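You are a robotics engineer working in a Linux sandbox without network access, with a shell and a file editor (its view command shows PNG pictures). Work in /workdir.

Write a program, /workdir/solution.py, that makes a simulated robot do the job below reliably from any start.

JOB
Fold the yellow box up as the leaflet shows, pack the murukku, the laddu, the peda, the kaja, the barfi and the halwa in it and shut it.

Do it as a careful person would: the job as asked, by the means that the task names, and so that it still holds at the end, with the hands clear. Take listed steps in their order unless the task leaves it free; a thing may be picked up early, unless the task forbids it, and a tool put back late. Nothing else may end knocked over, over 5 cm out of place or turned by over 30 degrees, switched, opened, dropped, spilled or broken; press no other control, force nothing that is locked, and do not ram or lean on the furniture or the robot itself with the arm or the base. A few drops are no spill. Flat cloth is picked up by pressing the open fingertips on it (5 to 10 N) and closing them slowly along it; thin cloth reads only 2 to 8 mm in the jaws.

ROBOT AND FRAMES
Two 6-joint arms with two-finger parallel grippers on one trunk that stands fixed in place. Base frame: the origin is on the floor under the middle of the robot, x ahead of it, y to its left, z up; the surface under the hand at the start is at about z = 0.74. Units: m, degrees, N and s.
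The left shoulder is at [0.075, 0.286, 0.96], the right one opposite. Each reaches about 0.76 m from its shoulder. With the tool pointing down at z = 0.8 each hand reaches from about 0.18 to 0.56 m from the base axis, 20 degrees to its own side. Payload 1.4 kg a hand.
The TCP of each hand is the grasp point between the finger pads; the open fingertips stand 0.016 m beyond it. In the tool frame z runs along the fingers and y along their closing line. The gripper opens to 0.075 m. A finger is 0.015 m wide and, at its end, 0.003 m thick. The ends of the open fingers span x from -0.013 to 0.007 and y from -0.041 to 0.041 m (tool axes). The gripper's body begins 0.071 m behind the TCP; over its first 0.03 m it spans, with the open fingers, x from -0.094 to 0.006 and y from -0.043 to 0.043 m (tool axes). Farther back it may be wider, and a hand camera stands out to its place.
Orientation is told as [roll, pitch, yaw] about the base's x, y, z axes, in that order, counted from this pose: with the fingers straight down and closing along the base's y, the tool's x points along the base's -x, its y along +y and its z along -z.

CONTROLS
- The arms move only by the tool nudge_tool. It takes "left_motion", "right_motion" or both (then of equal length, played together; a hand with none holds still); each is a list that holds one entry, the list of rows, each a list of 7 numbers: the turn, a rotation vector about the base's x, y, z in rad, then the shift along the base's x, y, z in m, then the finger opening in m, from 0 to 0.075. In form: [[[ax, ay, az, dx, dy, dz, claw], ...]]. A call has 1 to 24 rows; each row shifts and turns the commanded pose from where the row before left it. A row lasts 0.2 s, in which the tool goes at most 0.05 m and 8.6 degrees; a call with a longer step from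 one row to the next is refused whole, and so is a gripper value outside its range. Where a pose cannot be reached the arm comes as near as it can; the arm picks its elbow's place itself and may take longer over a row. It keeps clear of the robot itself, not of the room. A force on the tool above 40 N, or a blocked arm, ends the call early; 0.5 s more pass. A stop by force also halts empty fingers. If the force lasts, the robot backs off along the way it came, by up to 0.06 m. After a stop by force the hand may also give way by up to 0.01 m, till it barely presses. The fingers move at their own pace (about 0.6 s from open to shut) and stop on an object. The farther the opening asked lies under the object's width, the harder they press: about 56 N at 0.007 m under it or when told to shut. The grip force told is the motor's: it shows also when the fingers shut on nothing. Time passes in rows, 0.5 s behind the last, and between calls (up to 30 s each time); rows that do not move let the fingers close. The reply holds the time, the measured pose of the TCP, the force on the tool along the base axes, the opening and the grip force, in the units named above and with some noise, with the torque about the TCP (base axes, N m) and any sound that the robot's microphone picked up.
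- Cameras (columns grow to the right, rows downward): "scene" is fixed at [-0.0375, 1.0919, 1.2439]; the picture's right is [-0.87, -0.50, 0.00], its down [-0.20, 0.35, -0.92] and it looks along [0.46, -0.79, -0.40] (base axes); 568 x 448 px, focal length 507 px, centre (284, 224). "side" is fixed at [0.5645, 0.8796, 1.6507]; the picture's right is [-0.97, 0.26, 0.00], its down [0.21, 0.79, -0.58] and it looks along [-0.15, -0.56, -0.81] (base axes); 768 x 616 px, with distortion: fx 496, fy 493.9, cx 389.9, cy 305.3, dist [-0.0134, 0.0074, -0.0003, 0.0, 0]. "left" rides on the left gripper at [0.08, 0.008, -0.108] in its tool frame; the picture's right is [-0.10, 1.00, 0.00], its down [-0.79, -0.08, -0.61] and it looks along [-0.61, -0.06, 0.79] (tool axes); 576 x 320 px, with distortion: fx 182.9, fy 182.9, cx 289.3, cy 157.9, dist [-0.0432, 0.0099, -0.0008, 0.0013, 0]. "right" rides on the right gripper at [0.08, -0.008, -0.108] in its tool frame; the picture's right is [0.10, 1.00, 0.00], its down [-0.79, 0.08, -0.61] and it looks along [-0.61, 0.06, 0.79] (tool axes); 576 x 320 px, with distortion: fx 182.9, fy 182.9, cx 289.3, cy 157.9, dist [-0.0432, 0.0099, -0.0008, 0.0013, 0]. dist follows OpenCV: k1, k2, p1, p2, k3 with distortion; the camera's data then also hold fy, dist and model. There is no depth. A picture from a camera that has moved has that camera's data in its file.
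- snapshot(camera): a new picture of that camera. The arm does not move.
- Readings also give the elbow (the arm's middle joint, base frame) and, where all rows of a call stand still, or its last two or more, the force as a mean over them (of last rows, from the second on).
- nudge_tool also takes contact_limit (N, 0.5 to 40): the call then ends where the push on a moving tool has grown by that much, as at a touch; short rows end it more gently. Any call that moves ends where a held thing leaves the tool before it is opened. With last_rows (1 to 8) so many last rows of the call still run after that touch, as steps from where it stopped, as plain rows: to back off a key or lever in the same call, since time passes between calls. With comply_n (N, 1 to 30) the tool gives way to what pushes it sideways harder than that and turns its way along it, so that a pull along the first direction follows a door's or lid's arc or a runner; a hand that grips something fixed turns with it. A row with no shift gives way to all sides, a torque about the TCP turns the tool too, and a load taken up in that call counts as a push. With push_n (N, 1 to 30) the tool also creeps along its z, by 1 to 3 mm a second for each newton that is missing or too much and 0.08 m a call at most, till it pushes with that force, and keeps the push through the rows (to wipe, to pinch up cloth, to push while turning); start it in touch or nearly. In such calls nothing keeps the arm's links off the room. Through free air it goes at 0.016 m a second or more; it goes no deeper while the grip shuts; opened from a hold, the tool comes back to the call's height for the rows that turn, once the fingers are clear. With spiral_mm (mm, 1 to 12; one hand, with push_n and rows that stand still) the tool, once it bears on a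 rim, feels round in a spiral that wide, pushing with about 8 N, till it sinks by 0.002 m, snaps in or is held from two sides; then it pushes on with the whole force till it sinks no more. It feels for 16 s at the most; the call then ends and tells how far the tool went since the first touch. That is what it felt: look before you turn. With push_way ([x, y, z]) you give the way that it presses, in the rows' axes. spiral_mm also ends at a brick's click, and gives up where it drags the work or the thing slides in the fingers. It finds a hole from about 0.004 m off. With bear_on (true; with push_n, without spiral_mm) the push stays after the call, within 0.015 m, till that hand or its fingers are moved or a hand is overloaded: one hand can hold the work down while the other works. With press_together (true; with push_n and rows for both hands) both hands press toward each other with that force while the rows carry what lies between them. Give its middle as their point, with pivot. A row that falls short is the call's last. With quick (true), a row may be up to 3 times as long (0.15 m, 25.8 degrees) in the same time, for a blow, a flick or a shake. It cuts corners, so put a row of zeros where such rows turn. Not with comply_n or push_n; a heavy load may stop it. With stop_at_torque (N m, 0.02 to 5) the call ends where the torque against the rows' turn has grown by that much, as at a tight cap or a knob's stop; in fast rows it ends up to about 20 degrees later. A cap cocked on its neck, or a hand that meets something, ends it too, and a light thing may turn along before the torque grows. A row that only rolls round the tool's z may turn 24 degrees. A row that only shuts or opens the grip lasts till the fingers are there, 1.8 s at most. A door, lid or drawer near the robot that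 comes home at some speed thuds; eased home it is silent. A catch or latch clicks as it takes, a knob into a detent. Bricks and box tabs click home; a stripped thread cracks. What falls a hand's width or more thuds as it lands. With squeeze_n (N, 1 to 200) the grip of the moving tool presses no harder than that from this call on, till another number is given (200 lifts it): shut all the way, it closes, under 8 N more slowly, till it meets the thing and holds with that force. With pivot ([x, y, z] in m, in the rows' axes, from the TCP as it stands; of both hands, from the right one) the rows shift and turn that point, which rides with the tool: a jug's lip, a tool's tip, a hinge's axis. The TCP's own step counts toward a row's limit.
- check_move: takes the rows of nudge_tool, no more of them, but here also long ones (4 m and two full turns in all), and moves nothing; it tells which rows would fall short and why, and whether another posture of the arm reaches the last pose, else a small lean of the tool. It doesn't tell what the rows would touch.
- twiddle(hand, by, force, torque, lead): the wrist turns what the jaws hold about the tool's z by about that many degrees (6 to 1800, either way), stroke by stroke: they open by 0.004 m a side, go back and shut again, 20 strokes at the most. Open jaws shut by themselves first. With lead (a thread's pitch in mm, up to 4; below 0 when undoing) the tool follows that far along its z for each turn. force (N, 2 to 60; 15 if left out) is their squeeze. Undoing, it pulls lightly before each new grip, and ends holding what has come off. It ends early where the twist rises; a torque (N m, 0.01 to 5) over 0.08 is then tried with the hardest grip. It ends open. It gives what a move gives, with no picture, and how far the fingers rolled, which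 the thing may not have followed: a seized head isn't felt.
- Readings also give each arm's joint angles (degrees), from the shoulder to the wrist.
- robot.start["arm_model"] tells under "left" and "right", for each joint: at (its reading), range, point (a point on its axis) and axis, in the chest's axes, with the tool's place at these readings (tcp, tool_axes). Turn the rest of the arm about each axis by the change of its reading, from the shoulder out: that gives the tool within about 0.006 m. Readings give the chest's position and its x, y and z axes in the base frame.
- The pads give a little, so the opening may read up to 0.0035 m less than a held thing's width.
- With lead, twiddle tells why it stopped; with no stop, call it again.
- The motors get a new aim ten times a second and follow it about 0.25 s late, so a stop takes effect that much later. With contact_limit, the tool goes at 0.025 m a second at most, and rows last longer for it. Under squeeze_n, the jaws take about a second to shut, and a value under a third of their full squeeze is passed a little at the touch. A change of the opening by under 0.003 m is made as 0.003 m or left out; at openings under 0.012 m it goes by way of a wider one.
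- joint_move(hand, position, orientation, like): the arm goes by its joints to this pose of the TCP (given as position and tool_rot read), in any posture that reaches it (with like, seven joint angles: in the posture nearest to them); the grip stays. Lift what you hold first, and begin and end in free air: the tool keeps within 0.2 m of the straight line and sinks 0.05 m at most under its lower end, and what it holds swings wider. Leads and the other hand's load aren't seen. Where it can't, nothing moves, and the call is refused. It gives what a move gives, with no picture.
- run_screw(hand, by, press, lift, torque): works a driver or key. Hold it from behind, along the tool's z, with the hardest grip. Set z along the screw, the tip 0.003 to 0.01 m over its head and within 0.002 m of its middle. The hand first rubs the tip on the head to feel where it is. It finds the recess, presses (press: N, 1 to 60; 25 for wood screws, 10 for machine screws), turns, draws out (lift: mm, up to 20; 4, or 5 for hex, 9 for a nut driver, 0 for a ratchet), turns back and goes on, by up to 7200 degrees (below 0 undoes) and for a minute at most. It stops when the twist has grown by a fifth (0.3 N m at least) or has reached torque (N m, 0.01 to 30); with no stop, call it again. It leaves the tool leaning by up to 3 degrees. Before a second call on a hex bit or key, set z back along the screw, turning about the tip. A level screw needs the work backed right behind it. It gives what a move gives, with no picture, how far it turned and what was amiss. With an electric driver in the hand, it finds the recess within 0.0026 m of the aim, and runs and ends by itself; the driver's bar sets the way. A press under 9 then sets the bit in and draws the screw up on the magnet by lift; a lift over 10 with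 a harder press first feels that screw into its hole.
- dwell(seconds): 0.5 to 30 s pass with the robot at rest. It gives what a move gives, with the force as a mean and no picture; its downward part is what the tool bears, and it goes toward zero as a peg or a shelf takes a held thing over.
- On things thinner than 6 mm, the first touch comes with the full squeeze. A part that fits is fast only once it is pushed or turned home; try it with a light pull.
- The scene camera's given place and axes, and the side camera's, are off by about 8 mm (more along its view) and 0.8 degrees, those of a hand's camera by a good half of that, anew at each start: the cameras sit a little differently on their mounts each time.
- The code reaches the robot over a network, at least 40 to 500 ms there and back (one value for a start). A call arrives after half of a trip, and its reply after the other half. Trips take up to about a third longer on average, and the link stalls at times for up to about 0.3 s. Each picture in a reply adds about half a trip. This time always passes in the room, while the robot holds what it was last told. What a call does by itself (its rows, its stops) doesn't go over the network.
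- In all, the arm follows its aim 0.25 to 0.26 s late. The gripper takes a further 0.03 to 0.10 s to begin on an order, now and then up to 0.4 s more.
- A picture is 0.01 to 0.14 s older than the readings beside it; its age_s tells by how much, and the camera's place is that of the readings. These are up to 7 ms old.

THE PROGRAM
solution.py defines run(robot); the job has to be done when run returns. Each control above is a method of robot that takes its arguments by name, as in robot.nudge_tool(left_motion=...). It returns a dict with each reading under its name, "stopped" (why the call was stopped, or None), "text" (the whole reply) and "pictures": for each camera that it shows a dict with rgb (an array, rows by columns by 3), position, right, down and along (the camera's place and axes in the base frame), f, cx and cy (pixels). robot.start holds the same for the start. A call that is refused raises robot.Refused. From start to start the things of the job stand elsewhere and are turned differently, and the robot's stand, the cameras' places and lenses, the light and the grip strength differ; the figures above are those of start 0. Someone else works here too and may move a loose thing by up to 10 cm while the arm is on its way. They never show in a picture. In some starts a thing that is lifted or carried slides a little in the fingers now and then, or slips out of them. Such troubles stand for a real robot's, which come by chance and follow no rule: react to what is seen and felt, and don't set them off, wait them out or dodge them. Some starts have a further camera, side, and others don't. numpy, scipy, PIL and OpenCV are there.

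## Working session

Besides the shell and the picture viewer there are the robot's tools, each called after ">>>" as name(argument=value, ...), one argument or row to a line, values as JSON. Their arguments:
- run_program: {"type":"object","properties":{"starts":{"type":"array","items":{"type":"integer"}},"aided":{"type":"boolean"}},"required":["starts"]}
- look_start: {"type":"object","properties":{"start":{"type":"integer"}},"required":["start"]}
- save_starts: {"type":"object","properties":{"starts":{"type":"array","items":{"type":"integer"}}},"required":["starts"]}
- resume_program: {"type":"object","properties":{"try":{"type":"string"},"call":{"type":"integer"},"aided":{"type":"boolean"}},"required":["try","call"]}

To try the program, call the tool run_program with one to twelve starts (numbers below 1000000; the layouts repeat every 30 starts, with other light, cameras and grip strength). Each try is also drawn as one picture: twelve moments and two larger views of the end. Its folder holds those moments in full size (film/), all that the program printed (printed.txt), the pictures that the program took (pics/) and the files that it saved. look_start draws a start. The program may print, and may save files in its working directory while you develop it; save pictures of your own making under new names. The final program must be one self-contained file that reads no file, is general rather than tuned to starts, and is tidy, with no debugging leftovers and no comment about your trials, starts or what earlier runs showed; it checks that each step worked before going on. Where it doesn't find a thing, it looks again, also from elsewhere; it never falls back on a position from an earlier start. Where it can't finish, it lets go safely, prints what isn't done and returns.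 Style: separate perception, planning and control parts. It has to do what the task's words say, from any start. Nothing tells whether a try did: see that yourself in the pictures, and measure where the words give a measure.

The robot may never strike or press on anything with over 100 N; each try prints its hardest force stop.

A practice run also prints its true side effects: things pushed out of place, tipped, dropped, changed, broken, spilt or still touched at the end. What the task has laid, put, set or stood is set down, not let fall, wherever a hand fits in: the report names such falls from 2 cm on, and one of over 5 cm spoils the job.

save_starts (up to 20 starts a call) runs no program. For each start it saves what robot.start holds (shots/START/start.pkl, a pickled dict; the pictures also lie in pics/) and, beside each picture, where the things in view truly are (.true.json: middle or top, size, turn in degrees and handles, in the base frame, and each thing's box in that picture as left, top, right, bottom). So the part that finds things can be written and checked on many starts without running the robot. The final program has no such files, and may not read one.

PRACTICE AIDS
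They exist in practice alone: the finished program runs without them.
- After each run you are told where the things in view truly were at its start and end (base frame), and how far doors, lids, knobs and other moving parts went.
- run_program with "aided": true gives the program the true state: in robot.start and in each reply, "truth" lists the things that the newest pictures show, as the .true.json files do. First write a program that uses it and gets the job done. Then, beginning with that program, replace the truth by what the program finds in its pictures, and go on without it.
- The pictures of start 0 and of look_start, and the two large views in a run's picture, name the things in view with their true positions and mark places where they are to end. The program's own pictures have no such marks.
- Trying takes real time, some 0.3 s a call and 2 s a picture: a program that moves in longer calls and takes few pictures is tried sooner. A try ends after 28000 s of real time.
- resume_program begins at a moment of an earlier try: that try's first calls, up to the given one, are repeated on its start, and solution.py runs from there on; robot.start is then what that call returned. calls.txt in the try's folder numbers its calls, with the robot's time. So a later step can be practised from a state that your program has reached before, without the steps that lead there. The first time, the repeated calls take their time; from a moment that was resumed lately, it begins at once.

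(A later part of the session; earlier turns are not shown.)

```bash
cd /workdir && cat src/d_control.py && cat dev/devtools.py dev/steps.py tools/feas.py tools/exp.sh tools/re.sh tools/lg.sh tools/dry.py
```

```text
# ======================================================================== control

class Hand:
    """One arm: turns wanted true poses into rows of nudge_tool, making up for the joints' friction."""

    def __init__(self, name, start):
        chest = shift(*start["chest position"])
        chest[:3, :3] = Rotation.from_matrix(np.array(start["chest axes"], float).T).as_matrix()
        self.name = name
        self.side = 1 if name == "left" else -1
        self.arm = Arm(start["arm_model"][name], chest)
        self.way = np.zeros(6)                                     # the way each joint last turned
        self.run = np.zeros(6)                                     # and how far it has come that way
        self.lags = []                                             # drag terms and lags seen in free air
        self.read(start)
        self.grip = float(np.clip(self.opening, 0.0, WIDE))
        self.restart()

    def restart(self):
        """Take the measured pose as the commanded one, as the robot does after a stop."""
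        self.aim = self.command = self.q                           # joint angles last wanted and commanded
        self.push = np.zeros(3)                                    # force last wanted
        self.sent = self.arm.chain(self.q)[0] @ shift(z=-TIP)      # pose last commanded
        self.rows = []

    def read(self, reply):
        tcp = shift(*reply[self.name + "_position"])
        tcp[:3, :3] = Rotation.from_euler("xyz", reply[self.name + "_tool_rot"], degrees=True).as_matrix()
        self.q = self.arm.angles(tcp @ DOWN @ shift(z=TIP))
        self.opening = reply[self.name + "_grip_width"]
        self.force = np.array(reply[self.name + "_force"], float)

    def pose(self):
        """Where the fingertips are, with the links bent by what the motors' lag says they push."""
        lag = self.command - self.q
        band = [self.arm.drag_terms(self.q, np.full(6, way), self.push) @ self.arm.drag for way in (-1.0, 1.0)]
        torques = Arm.STIFFNESS * np.radians(lag - np.clip(lag, *band))
        return self.arm.pose(self.q - Arm.SAG * torques, self.way)

    def learn_drag(self):
        """After a move in free air, refit the friction to how far the joints trail."""
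        terms = self.arm.drag_terms(self.q, self.way, self.push)
        self.lags += list(np.c_[terms, self.command - self.q - terms @ Arm.DRAG_MEAN][np.abs(self.run) > 2.0])
        if self.lags:
            terms, lags = np.array(self.lags)[:, :-1] * Arm.DRAG_SPREAD, np.clip(np.array(self.lags)[:, -1], -2.0, 2.0)
            self.arm.drag = Arm.DRAG_MEAN + Arm.DRAG_SPREAD * np.linalg.solve(terms.T @ terms + 0.1 * np.eye(13), terms.T @ lags)

    def tip(self):
        return self.pose()[:3, 3]

    def goal(self):
        return self.arm.pose(self.aim)

    def postures(self):
        return Postures(self.arm, self.aim, self.grip, self.push)

    def add_row(self, q, push):
        """Queue the row that takes the joints to q while the fingertips push with that force."""
        self.way = np.clip(self.way + (q - self.aim + 0.2 * self.arm.give(q, push - self.push)) / 0.06, -1.0, 1.0)
        self.run = np.where(self.run * self.way >= np.abs(self.run), self.run, 0.0) + q - self.aim
        self.command = np.clip(q + self.arm.drag_terms(q, self.way, push) @ self.arm.drag + self.arm.give(q, push),
                               self.arm.limits[:, 0] + 1.2, self.arm.limits[:, 1] - 1.2)
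        tcp = self.arm.chain(self.command)[0] @ shift(z=-TIP)
        self.rows.append([*np.radians(turn_between(self.sent, tcp)), *(tcp - self.sent)[:3, 3], self.grip])
        self.aim, self.sent, self.push = q, tcp, push

    def to(self, pose=None, grip=None, force=np.zeros(3), step=0.03, rows=1):
        """Queue a straight move to a pose, during which the push changes evenly to the one given."""
        poses = between(self.goal(), self.goal() if pose is None else pose, step)
        path = np.vstack([self.aim, self.aim if pose is None else self.arm.solve(poses)])
        if self.arm.room(path[1:]).min() < 0.5:
            raise Failure(f"out of reach {self.name} {path[self.arm.room(path).argmin()].round()}")
        before, opening, count = self.push, self.grip, max(rows, len(poses))
        for part in np.arange(1, count + 1) / count:
            if grip is not None:
                self.grip = float(grip if pose is None else opening * (1.0 - part) + grip * part)
            q = np.array([np.interp(part, np.linspace(0.0, 1.0, len(path)), angles) for angles in path.T])
            self.add_row(q, before + (force - before) * part)
        return self

    def swing(self, way):
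        """Queue a move by the joints through these postures."""
        for q in way:
            count = max(np.abs(q - self.aim).max() / 7.0, norm((self.arm.pose(q) - self.goal())[:3, 3]) / 0.035)
            for step in np.linspace(self.aim, q, int(np.ceil(count - 0.01)) + 1)[1:]:
                self.add_row(step, np.zeros(3))
        return self


class Rig:
    """The robot: both hands and the cameras."""

    def __init__(self, robot):
        self.robot = robot
        self.left, self.right = self.hands = [Hand(name, robot.start) for name in HANDS]

    def other(self, hand):
        return self.right if hand is self.left else self.left

    def play(self, rest=1, **options):
        """Run the queued rows of one or both hands together, followed by some rows at rest."""
        moving = [hand for hand in self.hands if hand.rows]
        if not moving:
            return None
        count = max(len(hand.rows) for hand in moving) + rest
        table = np.array([hand.rows + [[0.0] * 6 + [hand.grip]] * (count - len(hand.rows)) for hand in moving])
        splits = np.ceil(np.maximum(norm(table[..., :3]) / 0.148, norm(table[..., 3:6]) / 0.049).max(0) + 1e-9)
        table[..., :6] /= splits[:, None]
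        table = np.repeat(table, splits.astype(int), axis=1)
        for first in range(0, table.shape[1], 24):
            motions = {hand.name + "_motion": [part[first:first + 24].tolist()] for hand, part in zip(moving, table)}
            reply = self.robot.nudge_tool(**motions, **options)
            for hand in self.hands:
                hand.rows = []
                hand.read(reply)
            trouble = reply["stopped"] or [f"{key}: {reply[key]}" for key in reply if "out of reach" in key]
            if trouble:
                for hand in self.hands:
                    hand.restart()
                raise Failure(str(trouble))
        return reply

    def parked(self, hand):
        return shift(0.29, 0.38 * hand.side, 0.95) @ leaning(15.0, 0.0, 20.0 * hand.side)

    def bring(self, goals, blocks):
        """Take the hands through free air to their poses, one after the other, making way if need be."""
        moves = list(goals.items())
        parks = [(hand, self.parked(hand)) for hand in self.hands if norm(hand.push) == 0.0]
        plans = [moves, moves[::-1]] + [[park] + order for order in (moves, moves[::-1]) for park in parks if park[0] is not order[0][0]]
        for margin, plan in itertools.product((0.015, 0.0), plans):
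            standing, ways = {hand: hand.postures() for hand in self.hands}, []
            at = {hand: hand.aim for hand in self.hands}
            for hand, pose in plan:
                way = route(hand.arm, at[hand], hand.arm.solve(pose), hand.grip, blocks, standing[self.other(hand)], margin)
                if way is None:
                    break
                at[hand], standing[hand] = way[-1], Postures(hand.arm, way[-1], hand.grip)
                ways.append((hand, way))
            else:
                for hand, way in ways:
                    hand.swing(way)
                    self.play()
                    hand.learn_drag()
                return
        raise Failure("no free way for the hands")


import pickle, sys, time, os
np.set_printoptions(precision=1, suppress=True, linewidth=220)
class Spy:
    """wraps the robot: remembers truth, logs"""
    def __init__(s, robot):
        s.r = robot; s.start = robot.start; s.Refused = robot.Refused; s.T = {}; s.now = {}; s.n = 0; s.note(robot.start); s.out = open('log.txt', 'w'); s.last = robot.start; s.shown = {}
    def note(s, r):
        if 'truth' in r: s.now = {t['name'].replace('yellow box ', '').replace('lid wing', 'wing').replace('lid flap', 'tuck flap'): t for t in r['truth']}; s.T.update(s.now)
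    def say(s, *a): print(*a, file=s.out, flush=True)
    def __getattr__(s, name):
        def call(**kw):
            r = getattr(s.r, name)(**kw); s.n += 1; s.note(r)
            if 't' in r: s.last = r
            return r
        return call
    def angles(s):
        b = s.now.get('yellow box'); items = {}
        if b: items['box'] = f"{b['centre'][0]*1000:.0f},{b['centre'][1]*1000:.0f},{b['centre'][2]*1000-741:.0f} y{b['yaw']+90:.0f} t{b['tilt']}"
        for n, t in sorted(s.now.items()):
            if 'now' in t: items[n] = f"{''.join(w[0] for w in n.split())}={round(t['now'], 1 if 0.5 < abs(t['now']) < 25 else None)}"
        out = [v for k, v in items.items() if s.shown.get(k, v[:v.find('=')] + '=0') != v]; s.shown.update(items)
        return '| ' + ' '.join(out)
def fmt(v, d=0): return ','.join(f'{x:.{d}f}' for x in v)
class DevRig(Rig):
    tag = ''; frame = np.eye(4); data = []
    def play(s, rest=1, **kw):
        moving = [h for h in s.hands if h.rows]; r = Rig.play(s, rest, **kw); I = inverse(s.frame)
        if r is None: return
        s.tag = s.tag or sys._getframe(1).f_code.co_name
        extra = {k: str(v)[:90] for k, v in r.items() if not k.startswith(('left_', 'right_', 'chest', 'left j', 'right j', 'stops so', 'stopped in')) and k not in ('text', 't', 'truth', 'pictures') and v}
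        txt = ''
        for h in moving:
            a, b = I @ h.goal(), I @ h.pose()
            txt += f" {h.name[0]} {fmt(a[:3,3]*1000)} e {fmt((b-a)[:3,3]*1000)} {norm(turn_between(a,b)):.0f}d F {fmt(I[:3,:3]@h.force)} g{h.opening*1000:.0f}" + (f"/{r[h.name+chr(95)+'grasp_force']:.0f}N" if h.opening > 0.001 and r.get(h.name+"_grasp_force",0) > 2 else "")
            s.data.append((h.name, h.q, h.aim, h.command, h.way, h.force, r[h.name + '_moment'], s.tag))
        s.robot.say(f"#{s.robot.n} {s.tag}{txt}", s.robot.angles(), extra or '')
        pickle.dump(s.data, open('data.pkl', 'wb')); s.tag = ''
        return r
    def snap(s, *cams):
        for c in cams:
            r = s.robot.snapshot(camera=c); a = s.robot.angles()
            if len(a) > 2: s.robot.say(f'#{s.robot.n} snap', c, a)
            pickle.dump((c, r['pictures'][c], {h.name: (h.q, h.way, h.opening) for h in s.hands}, s.robot.now, dict(s.robot.T)), open(f'snap{s.robot.n:04d}.pkl', 'wb'))
        return r['pictures'][c]
    def box(s, **exp):
        T = s.robot.T; b = T['yellow box']
        box = Box(shift(b['centre'][0], b['centre'][1], TABLE_Z) @ turn(Z, b['yaw'] + 90.0), {n: T[n]['now'] for n in Box.PARENT if n in T and 'now' in T[n]})
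        for n in Box.PARENT:
            k = ''.join(w[0] for w in n.split())
            if k in exp and ('fake' in s.robot.last or n not in T): box.angles[n] = exp[k]
        s.frame = box.pose; return box
def setup(robot, start=0, state=None):
    spy = Spy(robot); errs, Rb, c = pickle.load(open(f'/workdir/dev/cal{start}.pkl', 'rb'))
    if state: spy.start = pickle.load(open(f'/workdir/shots/{start}/start.pkl', 'rb'))
    rig = DevRig(spy)
    for h in rig.hands:
        e = errs[h.name].copy(); i = [0, 1, 2, 3, 4, 5, 9, 10, 14, 15, 16]; e[i] = np.degrees(e[i]); e[8] -= 0.003; h.arm.errors = e
    rig.frame = shift(*c); rig.frame[:3, :3] = Rb
    if state:
        spy.n, st, T, rig.frame = pickle.load(open('/workdir/runs/' + state, 'rb')); spy.T = T | spy.T
        for h in rig.hands: h.__dict__.update(st[h.name]); h.run = h.run * 0; h.learn_drag()
    return rig
def save(rig):
    pickle.dump((rig.robot.n, {h.name: {k: v for k, v in h.__dict__.items() if k != 'arm'} for h in rig.hands}, rig.robot.T, rig.frame), open(f'state{rig.robot.n}.pkl', 'wb')); rig.robot.say('SAVED', rig.robot.n)
def mm(x=0, y=0, z=0): return shift(x / 1000, y / 1000, z / 1000)
def guarded(f):
    def run(robot):
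        try: f(robot)
        except Failure as e: print('FAIL', e)
    return run
def devjob(robot, start=9, state=None, **exp):
    rig = setup(robot, start, state); job = Job(rig); T = rig.robot.T; t = T['pink tray']; P = shift(*t['centre'][:2], TABLE_Z) @ turn(Z, t['yaw'] + 90.0)
    job.room = [Block(P, [-.14, -.1, 0], [.14, .1, .014]), Block(P, [-.115, -.07, 0], [.115, .075, .04]), Block(np.eye(4), [.45, P[1, 3] + .53, .7], [.8, 1.2, 1.02])]
    def look():
        old = job.box; seen = set()
        for c in job.cams: rig.snap(c); seen |= set(rig.robot.now)
        job.box = rig.box(**exp)
        if old and 'fake' in rig.robot.last: job.box = old
        elif old: job.box.angles = {n: job.box.angles[n] if n in seen else a for n, a in old.angles.items()}
        rig.frame = job.box.pose
    job.look = look; job.cams = ('side',); job.box = rig.box(**exp)
    return job, rig
def go(rig, tag, **kw): rig.tag = tag; return rig.play(**kw)
def grasp(r, t, slant=0, flip=0):
    """in a flap's frame; slant>0: fingers point toward +y; flip=0: camera toward -y"""
    return mm(r, t, 0) @ turn(Z, -slant) @ np.array([[0, 0, -1, 0], [-1, 0, 0, 0], [0, 1, 0, 0], [0, 0, 0, 1.]]) @ turn(Z, 180. * flip)
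def side_pinches(box): return np.concatenate([box.frame(n + ' side') @ pinch_poses([(0.02, t) for t in (-0.04, 0, 0.04)], 180 + np.arange(-60, 61, 10)) for n in HANDS])
def wing_pinches(side, ways=np.arange(-10, 101, 10), ts=(0.125,)): return pinch_poses([(0.022, -side * t) for t in ts], 180 - side * ways)
def tuck_pinches(): return pinch_poses([(0.02, t) for t in (-0.06, -0.03, 0, 0.03, 0.06)], 180 + np.arange(-90, 91, 15))
"""offline feasibility helper: gives job with the box placed anywhere"""
import sys; sys.argv=['x','9']
exec(open('/workdir/tools/dry.py').read().split("os.makedirs")[0])
os.chdir('/tmp/dry'); F=Fake(); globals().update(S); print=builtins.print
def fresh(x,y,yaw=0,tray_y=None,**ang):
    job,rig=devjob(F,state='034_start9/state233.pkl')
    for b in job.room: b.into=b.into@shift(y=-0.138-(y-0.275 if tray_y is None else tray_y))
    job.box.pose=shift(x,y,.74)@turn(Z,yaw)
    for n in Box.PARENT:
        k=''.join(w[0] for w in n.split())
        if k in ang: job.box.angles[n]=ang[k]
    for h in rig.hands: h.q=h.arm.solve(rig.parked(h)); h.restart(); h.grip=0.
    return job,rig
def attempt(f):
    best_pair.log=best_one.log=None
    try: f()
    except Failure as e: return 'X'+('' if 'room' in str(e) else ':'+str(e)[:14])
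    return f'{best_pair.log[0]:.1f}{best_pair.log[1][0][0].hand.name[0]}' if best_pair.log else f'{best_one.log[0]:.2f}'
_init=Options.__init__; seen_opts=[]
def _spy(s,hand,paths,costs,blocks,*a,**k):
    _init(s,hand,paths,costs,blocks,*a,**k); q=hand.arm.solve(paths[:,::max(1,paths.shape[1]//19)]); r=hand.arm.room(q).min(1) if len(q) else np.array([-99.])
    j=np.minimum(q-hand.arm.limits[:,0],hand.arm.limits[:,1]-q)[r.argmax()] if len(q) else np.zeros((1,6))
    seen_opts.append(f"{hand.name[0]}{(r>3).sum()}/{len(s.scores)}"+(f"(j{j.min(0).argmin()+1}@{j.min(1).argmin()}:{r.max():.0f})" if r.max()<=3 else ''))
Options.__init__=_spy
def why(f):
    seen_opts.clear(); return attempt(f)+' '+' '.join(seen_opts)
def explain(k=0, top=4):
    """what limits the k-th Options built last"""
    hand,paths,costs,blocks,a,kw=built[k]; n=paths.shape[1]; some=np.arange(n) if n<20 else np.linspace(0,n-1,9).round().astype(int)
    opening=a[0] if a else kw.get('opening',0.); force=a[1] if len(a)>1 else kw.get('force',np.zeros(3))
    q=hand.arm.solve(paths[:,some]); ok=np.flatnonzero((hand.arm.room(q).min(1)>3)&np.isfinite(costs))
    if not len(ok): return print('none reached')
    P=Postures(hand.arm,q[ok],np.broadcast_to(opening,n)[some],np.broadcast_to(force,(n,3))[some]); s=P.slack(blocks).min(1)
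    for i in np.argsort(-s)[:top]:
        p=P[i]; g={'base':p.slack([])}|{f'b{j}{(b.half*2000).round().astype(int).tolist()}':b.gaps(p.true).min(-1) for j,b in enumerate(blocks)}|{'room':(p.room-3)/1000,'stand':STAND.gaps(p.told[...,:-12,:]).min(-1)-.012}
        print('  ',hand.name,ok[i],[f'{n}@{v.argmin()}:{v.min()*1000:.0f}' for n,v in sorted(g.items(),key=lambda e:e[1].min())[:3]])
built=[]
def _spy2(s,hand,paths,costs,blocks,*a,**k): built.append((hand,paths,costs,blocks,a,k)); _spy(s,hand,paths,costs,blocks,*a,**k)
Options.__init__=_spy2
def why(f):
    seen_opts.clear(); built.clear(); return attempt(f)+' '+' '.join(seen_opts)
#!/bin/bash
# exp.sh name [start] < body : builds a dev solution.py and dry-runs it
cd /workdir; cat > dev/exp_$1.py; cat src/a_base.py src/c_plan.py src/d_control.py src/e_job.py dev/devtools.py dev/steps.py dev/exp_$1.py > solution.py; python3 tools/dry.py $2
#!/bin/bash
# re.sh name [start]: rebuild from an existing experiment
cd /workdir; cp dev/exp_$1.py /tmp/e.py; tools/exp.sh $1 $2 < /tmp/e.py
#!/bin/bash
# newest log without bring lines; a second hand that only holds is dropped with -h
cd /workdir; d=${D:-$(ls -d runs/* | tail -1)}; echo $d; sed 's/np\.[a-z0-9]*//g' $d/log.txt | grep -v -E "^#[0-9]+ (bring|let_go|shut_fingers) .*\| *$" | cut -c1-${1:-170}
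"""dry run of a dev solution against a perfect fake robot: shows reach problems and crashes"""
import sys,os,pickle,builtins
sys.path.insert(0,'/workdir/tools'); from rect import truth
S={}; exec(compile(open('/workdir/solution.py').read(),'/workdir/solution.py','exec'),S); np=S['np']; Rot=S['Rotation']
s=int(sys.argv[1]) if len(sys.argv)>1 else 9
class Fake:
    Refused=RuntimeError
    def __init__(f):
        f.start=pickle.load(open(f'/workdir/shots/{s}/start.pkl','rb')); f.n=0
        if 'state=' not in open('/workdir/solution.py').read().split('def run(robot)')[-1]: f.start['truth']=list(truth(s).values())
    def snapshot(f,camera): return {'pictures':{camera:{}}}
    def nudge_tool(f,**kw): f.n+=1; return {'stopped':None,'t':0,'left_moment':0,'right_moment':0,'fake':1}
read=S['Hand'].read
def rd(h,r):
    if 'fake' in r: h.q=h.aim; h.opening=h.grip
    else: read(h,r)
S['Hand'].read=rd
seen=[]; 
def pr(*a,**k):
    if 'file' in k: return builtins.print(*a,**k)
    if len(seen)<14 and (F.n,a[:2]) not in seen: seen.append((F.n,a[:2])); builtins.print(F.n,*a)
S['print']=pr
os.makedirs('/tmp/dry',exist_ok=True); os.chdir('/tmp/dry'); F=Fake(); S['run'](F); print('calls',F.n)
```

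```bash
cd /workdir && cat src/e_job.py
```

```text
# ======================================================================== the job

FRONT = ("front wall", "wall top", "inner wall", "left front ear", "right front ear")
BITE = np.r_[0.064, 0.064, 0.026, np.zeros(7), 0.026, 0.026]    # the openings along the path of a bite
HOLD = 14.0         # N with which one hand holds the floor down


class Job:
    def __init__(self, rig):
        self.rig = rig
        self.box = None
        self.room = []

    def blocks(self, without=()):
        return self.room + panel_blocks(self.box, without)

    def follow(self, hand, poses, ways, extra, push, most, step, grips=None):
        """Push a flap along a path, feeling out the force that it takes. Gives the index that was reached."""
        points = poses[:, :3, 3]
        along = np.r_[0.0, np.cumsum(norm(np.diff(points, axis=0)))]
        reached, stalls = 0, 0
        for _ in range(int(3 * along[-1] / step) + 6):
            if along[reached] > along[-1] - 0.003 or stalls > 1:
                break
            aim = min(np.searchsorted(along, along[reached] + step), len(points) - 1)
            hand.to(poses[aim], None if grips is None else grips[aim], extra[aim] + push * ways[aim], rows=3)
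            self.rig.tag = f'{aim}/{len(points) - 1} t{push:.1f}'  # DEV
            self.rig.play()
            off = norm(points - hand.tip())
            if off.min() > 0.025:
                break
            stalls = stalls + (push >= most) if along[off.argmin()] < along[reached] + 0.002 else 0
            reached = off.argmin()
            push = np.clip(push + 130.0 * (along[aim] - along[reached]), 0.0, most)
        return reached

    def bent_to(self, hand, name):
        """The angle of a flap on whose outer face the shut fingers press."""
        corners = apply(inverse(self.box.frame(name, 0.0)) @ hand.pose(), [(x, y, 0.0) for x in (-0.006, 0.006) for y in (-0.004, 0.004)])
        return (bearing(corners[:, 0], corners[:, 2]) + np.degrees(CARD / 2 / norm(corners[:, ::2]))).max()

    def shut_fingers(self):
        for hand in self.rig.hands:
            if hand.grip > 0.0:
                hand.to(grip=0.0, rows=4)
        self.rig.play()

    def slide(self, target, spots):
        """Slide the box to another pose under the fingertips of both hands."""
        rig, options = self.rig, []
        moves = between(self.box.pose, target, 0.008, 2.0) @ inverse(self.box.pose)
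        for hand in rig.hands:
            poses, costs = press_poses(self.box.pose, np.array(spots) * [1, hand.side])
            free = Options(hand, poses[:, None], costs, self.blocks(), keep=400)
            paths = np.concatenate([free.paths, moves[-1] @ free.paths], 1)
            options.append(Options(hand, paths, 1.0 - free.scores, self.room))
        chosen = best_pair([options[::-1]], "slide the box")
        rig.bring({hand: shift(z=0.06) @ path[0] for hand, path in chosen}, self.blocks())
        for hand, path in chosen:
            hand.to(shift(z=0.012) @ path[0], rows=3).to(path[0], rows=3).to(force=-7.0 * Z, rows=3)
            for move in moves:
                hand.to(move @ path[0], force=2.6 * unit((path[1] - path[0])[:3, 3]) - 7.0 * Z)
        rig.play()
        for hand, path in chosen:
            hand.to(force=-7.0 * Z, rows=3).to(rows=2).to(shift(z=0.07) @ path[1], step=0.015)
        rig.play()
        self.box.pose = target

    def carry(self, target):
        """Squeeze the sides upright between both hands and move the box along the table."""
        rig, options = self.rig, []
        moves = between(self.box.pose, target, 0.012, 3.0) @ inverse(self.box.pose)
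        ahead, left, yaw = grid((0, 12, 24, 34), (8, 16, 24), (-60, -30, 0, 30, 60))
        for hand in rig.hands:
            inward = -hand.side * self.box.pose[:3, 1]
            axes = self.box.pose @ leaning(ahead, -hand.side * left, yaw)
            touch = placed(axes, apply(self.box.pose, [0.0, hand.side * 0.098, 0.036]) - bulge(axes, inward) * inward)
            paths = np.stack([shift(*(-0.03 * inward)) @ touch, touch, moves[-1] @ touch], 1)
            options.append(Options(hand, paths, 1.0 + axes[:, 2, 2], self.room))
        chosen = best_pair([options], "move the box")
        rig.bring({hand: shift(z=0.04) @ path[0] for hand, path in chosen}, self.blocks())
        for hand, (aside, touch, _) in chosen:
            squeeze = 3.5 * unit((touch - aside)[:3, 3])
            hand.to(aside, step=0.015).to(touch, rows=4).to(force=squeeze, rows=3)
            for move in moves:
                hand.to(move @ touch, force=squeeze)
        rig.play()
        for hand, (aside, _, end) in chosen:
            hand.to(end, rows=3).to(moves[-1] @ aside, rows=3).to(shift(z=0.05) @ moves[-1] @ aside)
        rig.play()
        self.box.pose = target

    def hold_and_reach(self, paths, costs, grips, forces, touched, spots, task, box=None):
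        """Choose a hand and one of the paths for it, and have the other hand hold the floor down meanwhile."""
        rig = self.rig
        holds, awkward = press_poses(self.box.pose, spots)
        (worker, path), (helper, (hold,)) = best_pair(
            [(Options(hand, paths, costs, self.room + panel_blocks(box or self.box, touched), grips, forces),
              Options(rig.other(hand), holds[:, None], awkward, self.room + panel_blocks(box or self.box), force=-HOLD * Z)) for hand in rig.hands], task)
        for hand, grip in ((worker, np.ravel(grips)[0]), (helper, 0.0)):
            if hand.grip != grip:
                hand.to(grip=grip, rows=3)
        rig.play()
        rig.robot.say('PLAN', task, worker.name, round(best_pair.log[0], 2), [(o.numbers[k], round(o.scores[k], 2)) for o, k in best_pair.log[1]], 'gap', (best_pair.log[1][0][0].postures[best_pair.log[1][0][1]].slack_to(best_pair.log[1][1][0].postures[best_pair.log[1][1][1]]) * 1000).round(), 'hold', (inverse(self.box.pose) @ hold)[:3, 2:].T.round(2).tolist())  # DEV
        rig.bring({helper: shift(z=0.06) @ hold, worker: shift(z=0.0 if box else 0.06) @ path[0]}, self.blocks())
        helper.to(shift(z=0.012) @ hold, rows=3).to(shift(z=-0.003) @ hold, rows=4).to(rows=1)
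        helper.to(force=-3.0 * Z, rows=2).to(force=-HOLD * Z, rows=4)
        rig.play()
        return worker, helper, path

    def let_go(self, helper):
        helper.to(force=-5.0 * Z, rows=2).to(rows=2).to(shift(z=0.06) @ helper.goal(), step=0.015)
        self.rig.play()

    def raise_side(self, name):
        """Ratchet a side up by its edge, then crease it so far over that it springs back to upright."""
        rig, side = self.rig, 1 if name == "left side" else -1
        out = self.box.frame(name, 0.0)[:3, 0]

        def stroke(axes, first, last):
            angles = np.arange(first, last + 0.5)
            depth = min(0.0515 * np.sin(np.radians(first)), 0.015)
            flap = self.box.frame(name, angles)
            points = apply(flap, [0.0515, side * 0.03, -CARD / 2]) - depth * np.where(angles[:, None] < 90, Z, flap[:, :3, 0])
            inward = np.interp(angles, (10, 25, 50, 80, 100), (11.0, 9.0, 4.0, 2.0, 0.5)) if depth > 0.003 else np.full(len(angles), 16.0)
            ways = flap[:, :3, 2] * np.minimum(1.0, (angles - first) / (12 + 0.6 * first))[:, None]
            return placed(axes, points + 0.004 * out + bulge(axes, -Z) * Z), ways, -inward[:, None] * flap[:, :3, 0]

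        ahead = np.arange(0.0, 41.0, 5.0)
        paths, ways, extra = stroke((self.box.pose @ leaning(ahead, -2.0 * side))[:, None], 0.0, 140.0)
        paths[:, 0, :3, 3] += 0.008 * out
        worker, helper, path = self.hold_and_reach(paths, ahead / 60, 0.0, 6.0 * ways + extra * np.linspace(1, 0, len(extra))[:, None] ** 2, (name,),
                                                   [(u, -side * 0.025) for u in (-0.06, -0.03, 0.0)], "raise the " + name)
        for _ in range(6):
            first = self.box.angles[name]
            last = 24.0 + 3.0 * first if first < 17.0 else 152.0
            poses, ways, extra = stroke(path[0], first, last)
            aside, down = shift(*(0.008 * out)), -5.0 * Z * (first < 5.0)
            worker.to(aside @ poses[0], step=0.008).to(force=down, rows=2)
            worker.to(poses[0], force=extra[0] / 4 + down, rows=2).to(force=extra[0] + down, rows=3)
            helper.to(force=extra[0] * [-0.5, -0.5, 0.0] - HOLD * Z, rows=len(worker.rows))
            rig.play()
            reached = self.follow(worker, poses, ways, extra, 6.0 if last < 90 else 5.0, 9.0 if last < 90 else 7.0, 0.011 if last < 90 else 0.014)
            if first + reached > 90.0:
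                for push in np.arange(9.0, 20.0, 2.0):
                    if self.bent_to(worker, name) > 147.5:
                        break
                    worker.to(poses[-1], force=push * ways[-1], rows=2)
                    rig.tag = f'{self.bent_to(worker, name):.0f} crease {push:.1f}'  # DEV
                    rig.play()
                for k in np.linspace(reached, max(0, int(70 - first)), 5).astype(int):
                    worker.to(poses[k])
                worker.to(aside @ aside @ worker.goal())
            else:
                worker.to(placed(poses[0], [*(poses[0, :2, 3] + 0.016 * out[:2]), poses[reached, 2, 3]]), rows=5)
            helper.to(force=-HOLD * Z, rows=4)
            rig.play()
            self.box.angles[name] = max(first, 0.6 * (first + reached - 12.0))
            if self.box.angles[name] > 70.0:
                break
        worker.to(shift(z=0.04) @ worker.goal())
        self.let_go(helper)

    def fold_ear(self, name, last=145.0):
        """Sweep an ear round, far enough for it to spring back to nearly a right angle.

        The finger leans outward and so pushes low down; a push near the top would tip the side in and jam the ear.
        """
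        rig, side = self.rig, 1 if name.startswith("left") else -1
        angles = np.arange(self.box.angles[name] - 16.0, last, 4.0)
        flap = self.box.frame(name, angles)
        ways = flap[:, :3, 2]
        ahead, left, yaw = grid((0, 12, 24, 34), (6, 12, 18, 24, 30), range(-150, 151, 25))
        axes = (self.box.pose @ leaning(ahead, -side * left, yaw))[:, None]
        heights = np.interp(angles, (5, 100), (0.009, 0.026)) * np.sign(flap[0, 2, 1])
        points = (flap @ shift(np.interp(angles, (40, 90), (0.053, 0.044)), heights, -CARD / 2))[:, :3, 3]
        paths = placed(axes, points - np.maximum(bulge(axes, ways), bulge(axes, ways, 0.022)) * ways * [1, 1, 0])
        overhang = (bulge(axes, ways * [1, 1, 0], 0.04) - bulge(axes, ways * [1, 1, 0]))[:, (angles > 0) & (angles < 40), 0].max(1, initial=-1.0)
        worker, helper, path = self.hold_and_reach(
            paths, np.where(overhang < -0.001, 3.0 * (1.0 + axes[:, 0, 2, 2]), np.inf), 0.0, 2.0 * ways, (name, Box.PARENT[name]),
            [(u, -side * v) for u in (-0.06, -0.02, 0.02, 0.06) for v in (0.02, 0.05)], "fold the " + name)
        worker.to(path[0], step=0.012)
        rig.play()
        reached = self.follow(worker, path, ways, 0.0 * ways, 1.5, 4.0, 0.022)
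        for k in np.linspace(reached, max(0, reached - 20), 5).astype(int):
            worker.to(path[k])
        worker.to(shift(z=0.065) @ worker.goal(), step=0.015)
        rig.play()
        self.let_go(helper)
        self.box.angles[name] = 78.0

    def tip_over(self, name, pinches, angle, target):
        """Take the box by one of these pinches and tip it over a wall's hinge, so that the table creases that wall."""
        rig, options = self.rig, []
        hinge = self.box.frame(name, 0.0)
        moves = np.r_[hinge @ turn(Y, np.linspace(0.0, angle, 11)) @ inverse(hinge), [target @ inverse(self.box.pose)]]
        for hand in rig.hands:
            free = Options(hand, pinches[:, None] @ shift(z=np.array([0.0, -0.06])), np.zeros(len(pinches)), self.blocks(), 0.034)
            options.append(Options(hand, moves @ free.paths[:, :1], 0.5 * (3.0 + free.paths[:, 0, 2, 2]) - free.scores, self.room, force=-6.0 * Z))
        hand, path = best_one(options, "tip the box")
        rig.robot.say('PLAN tip', hand.name, best_one.log, (inverse(self.box.pose) @ path[0])[:3].T.round(2).tolist())  # DEV
        hand.to(grip=0.034, rows=2)
        rig.play()
        rig.bring({rig.other(hand): rig.parked(rig.other(hand)), hand: path[0] @ shift(z=-0.06)}, self.blocks())
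        hand.to(path[0], step=0.012).to(rows=1).to(grip=0.0, rows=5)
        rig.play(squeeze_n=25.0)
        hand.to(force=-6.0 * Z, rows=2)
        for pose in path[1:-1]:
            hand.to(pose, force=-6.0 * Z, rows=2)
        rig.play()
        rig.snap('side')  # DEV
        for pose in path[-3::-1]:
            hand.to(pose, force=-4.0 * Z)
        hand.to(rows=2).to(path[-1], step=0.015).to(rows=2).to(grip=0.034, rows=3).to(path[-1] @ shift(z=-0.06), step=0.015)
        rig.play()
        self.box.pose = target
        self.box.angles[name] = 0.6 * (angle - 12.0)

    def tilt_and_reach(self, target, angle, works, later, task):
        """One hand takes the box to the target by its front wall and tilts it back; the other goes to the start of its work."""
        rig = self.rig
        held = Box(np.array([self.box.pose, target, tilted(target, angle)]),
                   {name: np.array([now, later.get(name, now), now]) for name, now in self.box.angles.items()})
        pinches = self.box.frame("front wall", 90.0) @ shift(z=0.0034) @ pinch_poses(
            [(0.016, t) for t in np.linspace(-0.06, 0.06, 7)], 180.0 + np.arange(-50, 51, 10))
        paths, blocks = held.pose @ inverse(self.box.pose) @ pinches[:, None], self.room + panel_blocks(held, FRONT)
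        (worker, path), (helper, (pinch, flat, raised)) = best_pair(
            [(work, Options(rig.other(work.hand), paths, 0.5 * (1.0 + pinches[:, 2, 2]), blocks, 0.04)) for work in works], task)
        rig.robot.say('PLAN', task, worker.name, round(best_pair.log[0], 2), [(o.numbers[k], round(o.scores[k], 2)) for o, k in best_pair.log[1]], (inverse(target) @ flat)[:3, 2:].T.round(2).tolist())  # DEV
        helper.to(grip=0.04, rows=3)
        rig.play()
        rig.bring({helper: pinch @ shift(z=-0.06), worker: rig.parked(worker)}, self.blocks())
        helper.to(pinch, step=0.012).to(rows=1).to(grip=0.0, rows=6).to(flat, step=0.015).to(raised, rows=5)
        rig.play(squeeze_n=45.0)
        self.box.pose = held.pose[2]
        rig.bring({worker: path[0]}, self.blocks())
        return worker, helper, path, inverse(target) @ flat

    def set_down(self, helper, grasp, pose):
        helper.to(pose @ grasp, step=0.015, rows=5).to(rows=1).to(grip=0.04, rows=3).to(pose @ grasp @ shift(z=-0.06), step=0.015)
        self.rig.play()
        self.box.pose = pose

    def lift_lid(self, target):
        """Tilt the box, put a finger under a wing and swing the back wall upright with the lid."""
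        rig, box, works = self.rig, Box(target, self.box.angles), []

        def course(totals):
            lid = np.interp(totals, (30.0, 101.0, 140.0), (7.0, 10.0, 49.0))
            return box.folded({"back wall": totals - lid, "lid": lid})

        def stroke(axes, side, totals):
            lid = course(totals).frame("lid")
            edge = lid[:, :3, 3] + 0.085 * lid[:, :3, 0] + 0.135 * side * lid[:, :3, 1]
            return placed(axes, edge - 0.008 * lid[:, :3, 2] + 0.033 * axes[..., :3, 2]), lid[:, :3, 2]

        ahead, left, yaw = grid((0, 8, 16, 24, 32), (45, 55, 65, 75), (-20, 0, 20))
        totals = np.r_[23.0, np.linspace(23.0, 110.0, 9)]
        for hand in rig.hands:
            paths, ways = stroke((target @ leaning(0.0, -hand.side * left) @ turn(-Y, ahead) @ turn(Z, yaw))[:, None], hand.side, totals)
            paths[:, 0] = paths[:, 0] @ shift(z=-0.06)
            blocks = self.room + panel_blocks(course(np.maximum(totals, 31.0)), (hand.name + " wing", "lid"))
            works.append(Options(hand, paths, (ahead + 75 - left) / 70, blocks, 0.0, 2.0 * ways))
        self.shut_fingers()
        worker, helper, path, grasp = self.tilt_and_reach(target, 17.0, works, course(110.0).angles, "lift the lid")
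        worker.to(path[1], step=0.012)
        rig.play()
        helper.to(tilted(target, -3.0) @ grasp, force=-3.0 * Z, rows=6)
        rig.play()
        poses, ways = stroke(path[1], worker.side, np.arange(23.0, 113.5))
        reached = self.follow(worker, poses, ways, 0.0 * ways, 2.5, 4.0, 0.045)
        for k in range(reached, 10, -8):
            worker.to(poses[k])
        worker.to(worker.goal() @ shift(z=-0.06), step=0.015)
        rig.play()
        self.set_down(helper, grasp, target)
        self.box.angles |= {"back wall": 35.0, "lid": 6.0}

    @staticmethod
    def bites(box, name, spots, slants, last):
        """Paths on which wide jaws take a lid's flap askew, shut on it, twist it and let it go again, and their costs."""
        first, rest = box.angles[name], 0.6 * last - 7.0
        paths, costs, pinches = [], [], pinch_poses([(0.016, t) for t in spots], 180.0 + np.array(slants))
        for skew in (25.0, 35.0, 45.0, 55.0):
            angles = np.r_[[first + skew] * 3, np.linspace(first + skew, last, 5), (last + rest) / 2, [rest] * 3]
            depth = 0.043 * (np.cos(np.radians(skew)) - 1.0)
            aside = (0.043 * np.sin(np.radians(skew)) + (0.016 + depth) * np.tan(np.radians(skew))) / 2
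            offsets = shift(np.r_[[depth] * 3, np.zeros(9)], 0.0, np.r_[[-aside] * 3, np.zeros(9)])
            paths.append(box.frame(name, angles) @ offsets @ pinches[:, None] @ shift(z=np.r_[-0.05, np.zeros(10), -0.045]))
            costs.append(np.full(len(pinches), (skew / 70.0) ** 2) + 0.5 * (1.0 + pinches[:, 0, 2]))
        return np.concatenate(paths), np.concatenate(costs)

    def twist(self, chosen):
        for part in (range(1, 2), range(2, 4), range(4, 8), range(8, 12)):
            for (hand, path), k in itertools.product(chosen, part):
                hand.to(path[k], BITE[k], rows=4)
            self.rig.play(2, squeeze_n=35.0)

    def crease_wings(self):
        """Fold both wings in at once, so that neither hand turns the box."""
        rig, options = self.rig, []
        for hand in rig.hands:
            name = hand.name + " wing"
            bites = self.bites(self.box, name, -hand.side * np.array([0.08, 0.1, 0.12]), -hand.side * np.arange(-40, 51, 10), 108.0)
            options.append(Options(hand, *bites, self.blocks((name, "lid")), BITE))
        chosen = best_pair([options], "crease the wings")
        for hand in rig.hands:
            hand.to(grip=BITE[0], rows=3)
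        rig.play()
        rig.bring({hand: path[0] for hand, path in chosen}, self.blocks())
        self.twist(chosen)
        self.box.angles |= {"left wing": 57.0, "right wing": 57.0}

    def crease_tuck(self, target, angle=24.0):
        rig, box = self.rig, Box(tilted(target, angle), self.box.angles)
        bites = self.bites(box, "tuck flap", (-0.04, 0.0, 0.04), np.arange(-60, 61, 15), 122.0)
        works = [Options(hand, *bites, self.room + panel_blocks(box, ("tuck flap", "lid")), BITE) for hand in rig.hands]
        worker, helper, path, grasp = self.tilt_and_reach(target, angle, works, {}, "crease the tuck flap")
        worker.to(grip=BITE[0], rows=3)
        rig.snap('side', worker.name)  # DEV
        self.twist([(worker, path)])
        rig.snap('side', worker.name)  # DEV
        rig.bring({worker: rig.parked(worker)}, self.blocks())
        self.set_down(helper, grasp, target)
        self.box.angles["tuck flap"] = 66.0

    def lower_lid(self):
        """Squeeze the wings in between two fingertips and swing the lid down until they stick inside the sides."""
        rig, options, across = self.rig, [], self.box.pose[:3, 1]
        totals = np.linspace(self.box.angles["back wall"] + self.box.angles["lid"], 160.0, 16)[[0, 0, 0, *range(16)]]
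        lid = np.interp(totals, (totals[0], 101.0, 181.0), (self.box.angles["lid"], max(10.0, self.box.angles["lid"]), 90.0))
        course = self.box.folded({"back wall": totals - lid, "lid": lid, "left wing": 100.0, "right wing": 100.0})
        drive, share = (1.2 * course.frame("lid")[:, :3, 2] - 0.8 * Z) * (totals > totals[0])[:, None], np.r_[0.0, 0.0, 0.5, np.ones(16)]
        ahead, left = grid((5, 12, 20, 28, 36), (7,))
        for hand in rig.hands:
            wing, inward = hand.name + " wing", -hand.side * across
            axes = (self.box.pose @ leaning(0.0, -hand.side * left) @ turn(-Y, ahead))[:, None]
            flap = course.frame(wing, self.box.angles[wing] * (1.0 - share) + 100.0 * share)
            edge = apply(flap, [0.043, -hand.side * 0.105, -CARD / 2])
            paths = placed(axes, edge - 0.019 * np.where(share[:, None] > 0.0, flap[:, :3, 0], course.frame("lid")[:, :3, 2]) - 0.004 * inward)
            paths[:, 0, :3, 3] -= 0.018 * inward
            blocks = self.room + panel_blocks(course, (wing, hand.name + " side", "lid"))
            options.append(Options(hand, paths, 1.0 + axes[:, 0, 2, 2], blocks, 0.0, drive + 6.0 * share[:, None] * inward))
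        chosen = best_pair([options], "lower the lid")
        rig.robot.say('PLAN lower', round(best_pair.log[0], 2), [(ahead[o.numbers[k]], round(o.scores[k], 2)) for o, k in best_pair.log[1]])  # DEV
        self.shut_fingers()
        rig.bring({hand: shift(z=0.04) @ path[0] for hand, path in chosen}, self.blocks())
        squeeze = 5.5
        for part in ([0, 1], [2], [3], [3], [4, 5, 6, 7], [8, 9, 10], [11, 12, 13], [14, 15], [16, 17, 18]):
            for (hand, path), k in itertools.product(chosen, part):
                hand.to(path[k], force=drive[k] - hand.side * squeeze * share[k] * across, rows=3)
            rig.tag = f'{part[-1]} s{squeeze:.1f}'  # DEV
            rig.play()
            if part[-1] > 2:
                squeeze = np.clip(squeeze + 120.0 * sum(hand.side * across @ (hand.tip() - path[part[-1], :3, 3]) for hand, path in chosen), 3.0, 9.0)
        rig.snap('side', 'scene')  # DEV
        for hand, path in chosen:
            aside = shift(*(0.025 * hand.side * across)) @ path[-1]
            hand.to(rows=4).to(aside, rows=3).to(shift(z=0.05) @ aside)
        rig.play()
        self.box.angles |= {"back wall": 88.0, "lid": 68.0, "left wing": 89.0, "right wing": 89.0}

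    def front_stroke(self, axes, keys, depth):
        """The far finger's way on the inner wall, with the way of its push, its further force and the opening.

        Each key holds the angles of the front wall, the wall top and the inner wall, the force along the card,
        the shares of the push that go across the card and straight down, and the opening.
        """
        pose, totals = self.box.pose, np.array(keys)[:, :3].sum(1)
        angles = np.arange(totals[0], totals[-1] + 0.5)
        wall, top, inner, inward, normal, down, grips = (np.interp(angles, totals, column) for column in zip(*keys))
        flap = self.box.folded({"front wall": wall, "wall top": top, "inner wall": inner}).frame("inner wall")
        across = (inverse(pose) @ axes)[..., 1, 3:]
        points = (apply(flap, [0.05, 0.0, -CARD / 2]) + 0.003 * (np.abs(across) > 0.036) * flap[:, :3, 0] + across * pose[:3, 1]
                  - depth * np.where(angles[:, None] < 90, Z, flap[:, :3, 0])
                  - (grips / 2 + np.interp(angles, (170, 190), (0.004, 0.0)))[:, None] * pose[:3, 0])
        return (placed(axes, points + bulge(axes, -Z) * Z), normal[:, None] * flap[:, :3, 2] - down[:, None] * Z,
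                -inward[:, None] * flap[:, :3, 0], grips)

    def roll_front(self):
        """Raise the front wall by its free edge, roll that over the ears and pinch it home."""
        rig = self.rig
        over = [(90, 78, 13, 0, 0, 2, 0.06), (90, 90, 30, 0, 0, 2, 0.046), (90, 90, 57, 0, 0, 2, 0.033)]
        left, yaw, across = grid((-4, 0, 4), (-90, 90), (-0.054, -0.024, 0.0, 0.024, 0.054))
        paths, ways, extra, grips = self.front_stroke((self.box.pose @ shift(y=across) @ leaning(2.0, left, yaw))[:, None],
                                                      [(0, 0, 0, 0, 0, 0, 0), (91, 14, 13, 1, 2, 0, 0)] + over, 0.0)
        paths[:, 0, :3, 3] -= 0.012 * self.box.pose[:3, 0]
        paths[:, 200:, 2, 3] += 0.012
        worker, helper, path = self.hold_and_reach(
            paths, np.abs(left) / 12 + np.abs(across), grips, 3.5 * ways + extra,
            FRONT,
            [(u, v) for u in (-0.02, 0.02) for v in (-0.065, -0.045, -0.025, 0.025, 0.045, 0.065)], "roll the front wall")
        for _ in range(4):
            wall, top, inner = (self.box.angles[name] for name in ("front wall", "wall top", "inner wall"))
            if top > 25.0:
                keys, push, most, step = [(wall, top, inner, 0, 0, 0, 0.062), (88, top + 12, inner + 6, 0, 1.5, 0, 0.06)] + over, 2.0, 4.5, 0.014
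            elif wall > 9.0:
                keys, push, most, step = [(wall, top, inner, 7, 0, 0, 0), (wall + 20, top + 7, 7, 4, 1, 0, 0), (85, top + 8, 7, 1, 1, 0, 0),
                                          (91, top + 14, 13, 1, 1.5, 0, 0), (91, 50, 13, 1, 2, 0, 0.04)] + over, 2.0, 4.5, 0.015
            else:
                keys, push, most, step = [(wall, top, inner, 8, 0, 0, 0), (wall + 13, 10, 9, 8, 1, 0, 0), (25 + 3 * wall, 10, 9, 7 - wall / 2, 1, 0, 0)], 2.0, 4.0, 0.016
            poses, ways, extra, grips = self.front_stroke(path[0], keys, min(0.108 * np.sin(np.radians(wall)), 0.016))
            ahead = self.box.pose[:3, 0]
            aside, down = shift(*(-0.012 * ahead)), -6.0 * Z * (wall < 2.0)
            worker.to(aside @ poses[0], grips[0], step=0.01).to(force=down, rows=2)
            worker.to(poses[0], force=extra[0] / 2 + down, rows=2).to(force=extra[0] + down, rows=3)
            helper.to(force=extra[0] * [-0.4, -0.4, 0.0] - HOLD * Z, rows=len(worker.rows))
            rig.play()
            if wall > 9: save(rig)  # DEV
            reached = self.follow(worker, poses, ways, extra, push, most, step, grips)
            if wall > 9.0 and reached > len(poses) - 25:
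                break
            for k in range(reached, 70, -15) if top > 25.0 or wall > 9.0 else ():
                worker.to(poses[k], grips[k])
            worker.to(placed(poses[0], [*(poses[0, :2, 3] - 0.016 * ahead[:2]), poses[:reached + 1, 2, 3].max()]), rows=5)
            helper.to(force=-HOLD * Z, rows=4)
            rig.play()
            self.box.angles["front wall"] = max(wall, 0.6 * (min(wall + reached, 115) - 33.0))
            self.box.angles["wall top"] = max(top, 0.6 * (wall + reached - 122.0))
            self.look()
        rig.snap(helper.name); save(rig)  # DEV
        self.pinch_home(worker)
        self.let_go(helper)

    def pinch_home(self, worker):
        rig = self.rig
        place = apply(inverse(self.box.pose), worker.goal()[:3, 3])
        worker.to(placed(worker.goal(), apply(self.box.pose, [-0.083, place[1], 0.02])), 0.0, -2.0 * Z, rows=5)
        rig.play(3, squeeze_n=16.0)
        worker.to(rows=2).to(grip=0.04, rows=3).to(shift(z=0.07) @ worker.goal(), step=0.015)
        rig.play()
```

```bash
cd /workdir && for i in 9 15 16 17 18 20 21 22; do echo "--- $i"; cat dev/exp_$i.py; done; cat /tmp/f.py
```

```text
--- 9
@guarded
def run(robot):
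    job, rig = devjob(robot); L, R = rig.hands; job.shut_fingers()
    y = float(os.environ.get('BY', 0.145))
    if 'BY' in os.environ:
        job.box.pose = shift(0.36, y, 0.74)
        for b in job.room: b.into = b.into @ shift(y=0.145 - y)
    job.slide(shift(0.36, y, 0.74), [(-0.04, 0.12), (0.02, 0.12)]); job.look()
    for n in ('right side', 'left side'): job.raise_side(n); job.look()
    save(rig)
    for n in ('right front ear', 'left front ear', 'right back ear', 'left back ear'): job.fold_ear(n); job.look()
    save(rig)
    job.slide(shift(0.425, y - 0.02, 0.74), [(u, 0.05) for u in (-0.06, -0.02, 0.02, 0.06)]); job.look(); save(rig)
    job.roll_front(); job.look(); save(rig)
--- 15
@guarded
def run(robot):
    job, rig = devjob(robot, state='019_start9/state64.pkl'); L, R = rig.hands; job.look()
    for n in ('right side', 'left side'): job.raise_side(n); job.look()
    save(rig)
    for n in ('right back ear', 'left back ear', 'right front ear', 'left front ear'):
        if n == 'right front ear': job.slide(shift(0.46, 0.13, 0.74), [(u, 0.05) for u in (-0.06, -0.02, 0.02, 0.06)]); job.look(); save(rig)
        job.fold_ear(n); job.look()
    save(rig)
    job.roll_front(); job.look(); save(rig)
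--- 16
@guarded
def run(robot):
    job, rig = devjob(robot, state='030_start9/state145.pkl'); L, R = rig.hands
    for n in ('right front ear', 'left front ear'):
        job.fold_ear(n); job.look()
    save(rig)
    job.carry(shift(0.45, 0.13, 0.74)); job.look(); save(rig)
    job.roll_front(); job.look(); save(rig)
--- 17
@guarded
def run(robot):
    job, rig = devjob(robot, state='031_start9/state179.pkl'); L, R = rig.hands
    pinches = np.concatenate([job.box.frame(n + ' front ear') @ pinch_poses([(r, -s * 0.017) for r in (0.03, 0.044)], s * 90 + np.arange(-45, 46, 15)) for n, s in (('left', 1), ('right', -1))])
    job.tip_over('front wall', pinches, 50.0); job.look(); job.shut_fingers(); save(rig)
    if 'fake' in rig.robot.last: job.box.angles['front wall'] = 25
    job.carry(shift(0.44, 0.13, 0.74)); job.look(); save(rig)
    job.roll_front(); job.look(); save(rig)
--- 18
@guarded
def run(robot):
    job, rig = devjob(robot, state='032_start9/state215.pkl'); L, R = rig.hands
    B = job.box.pose; G = L.goal()
    def P(u, z, a=0): return placed(B @ turn(-Y, a) @ inverse(B) @ G, apply(B, [u / 1000, 0.054, z / 1000]))
    L.to(P(-77, 11), 0.03, -4.0 * Z, rows=4); go(rig, 'low')
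    L.to(P(-81, 11), 0.0, -2.0 * Z, rows=5); go(rig, 's16', rest=3, squeeze_n=16.0)
    L.to(grip=0.0, rows=4); go(rig, 's30', squeeze_n=30.0)
    for a in (5, 10, 15):
        L.to(P(-81, 11, a), rows=4); go(rig, f'a{a}')
        if L.opening < 0.012: break
    for f in (40, 50, 60, 80):
        if L.opening < 0.012: break
        L.to(P(-82, 11, 8), rows=4); go(rig, f's{f}', squeeze_n=float(f))
    L.to(P(-83, 11, 0), rows=4); go(rig, 'a0')
    L.to(P(-83, 11, -5), rows=4); go(rig, 'a-5')
    rig.snap('right'); save(rig)
    L.to(P(-83, 11, 0), rows=2).to(grip=0.016, rows=3); go(rig, 'open16')
    L.to(grip=0.04, rows=3).to(shift(z=0.07) @ L.goal(), step=0.015); rig.play()
    job.let_go(R); job.look(); rig.snap('right'); save(rig)
--- 20
@guarded
def run(robot):
    job, rig = devjob(robot, state='034_start9/state233.pkl'); L, R = rig.hands
    job.shut_fingers(); job.carry(shift(0.37, 0.14, 0.74)); job.look()
    for n in ('right back ear', 'left back ear'): job.fold_ear(n, 162.0); job.look()
    save(rig)
    job.lift_lid(shift(0.355, 0.14, 0.74)); job.look(); rig.snap('scene', 'left', 'right'); save(rig)
--- 21
@guarded
def run(robot):
    job, rig = devjob(robot, state='040_start9/state286.pkl'); L, R = rig.hands; job.cams = ('side', 'scene', 'right')
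    job.box.angles['back wall'] = 35.
    job.shut_fingers(); job.carry(shift(0.32, 0.14, 0.74)); job.look()
    job.crease_wings(); job.look(); save(rig)
    job.crease_tuck(shift(0.365, 0.14, 0.74)); job.look(); save(rig)
--- 22
@guarded
def run(robot):
    job, rig = devjob(robot, state='042_start9/state322.pkl'); L, R = rig.hands; job.cams = ('side', 'scene', 'right', 'left')
    job.box.angles['tuck flap'] = 63.
    job.lower_lid(); job.look(); save(rig)
exec(open('/workdir/tools/feas.py').read())
for y in (.03,.14,.24):
    print(y,[why(fresh(x,y,0,bw=34,l=4,lw=55,rw=55,tf=63)[0].lower_lid) for x in (.31,.34,.37,.40)])
```

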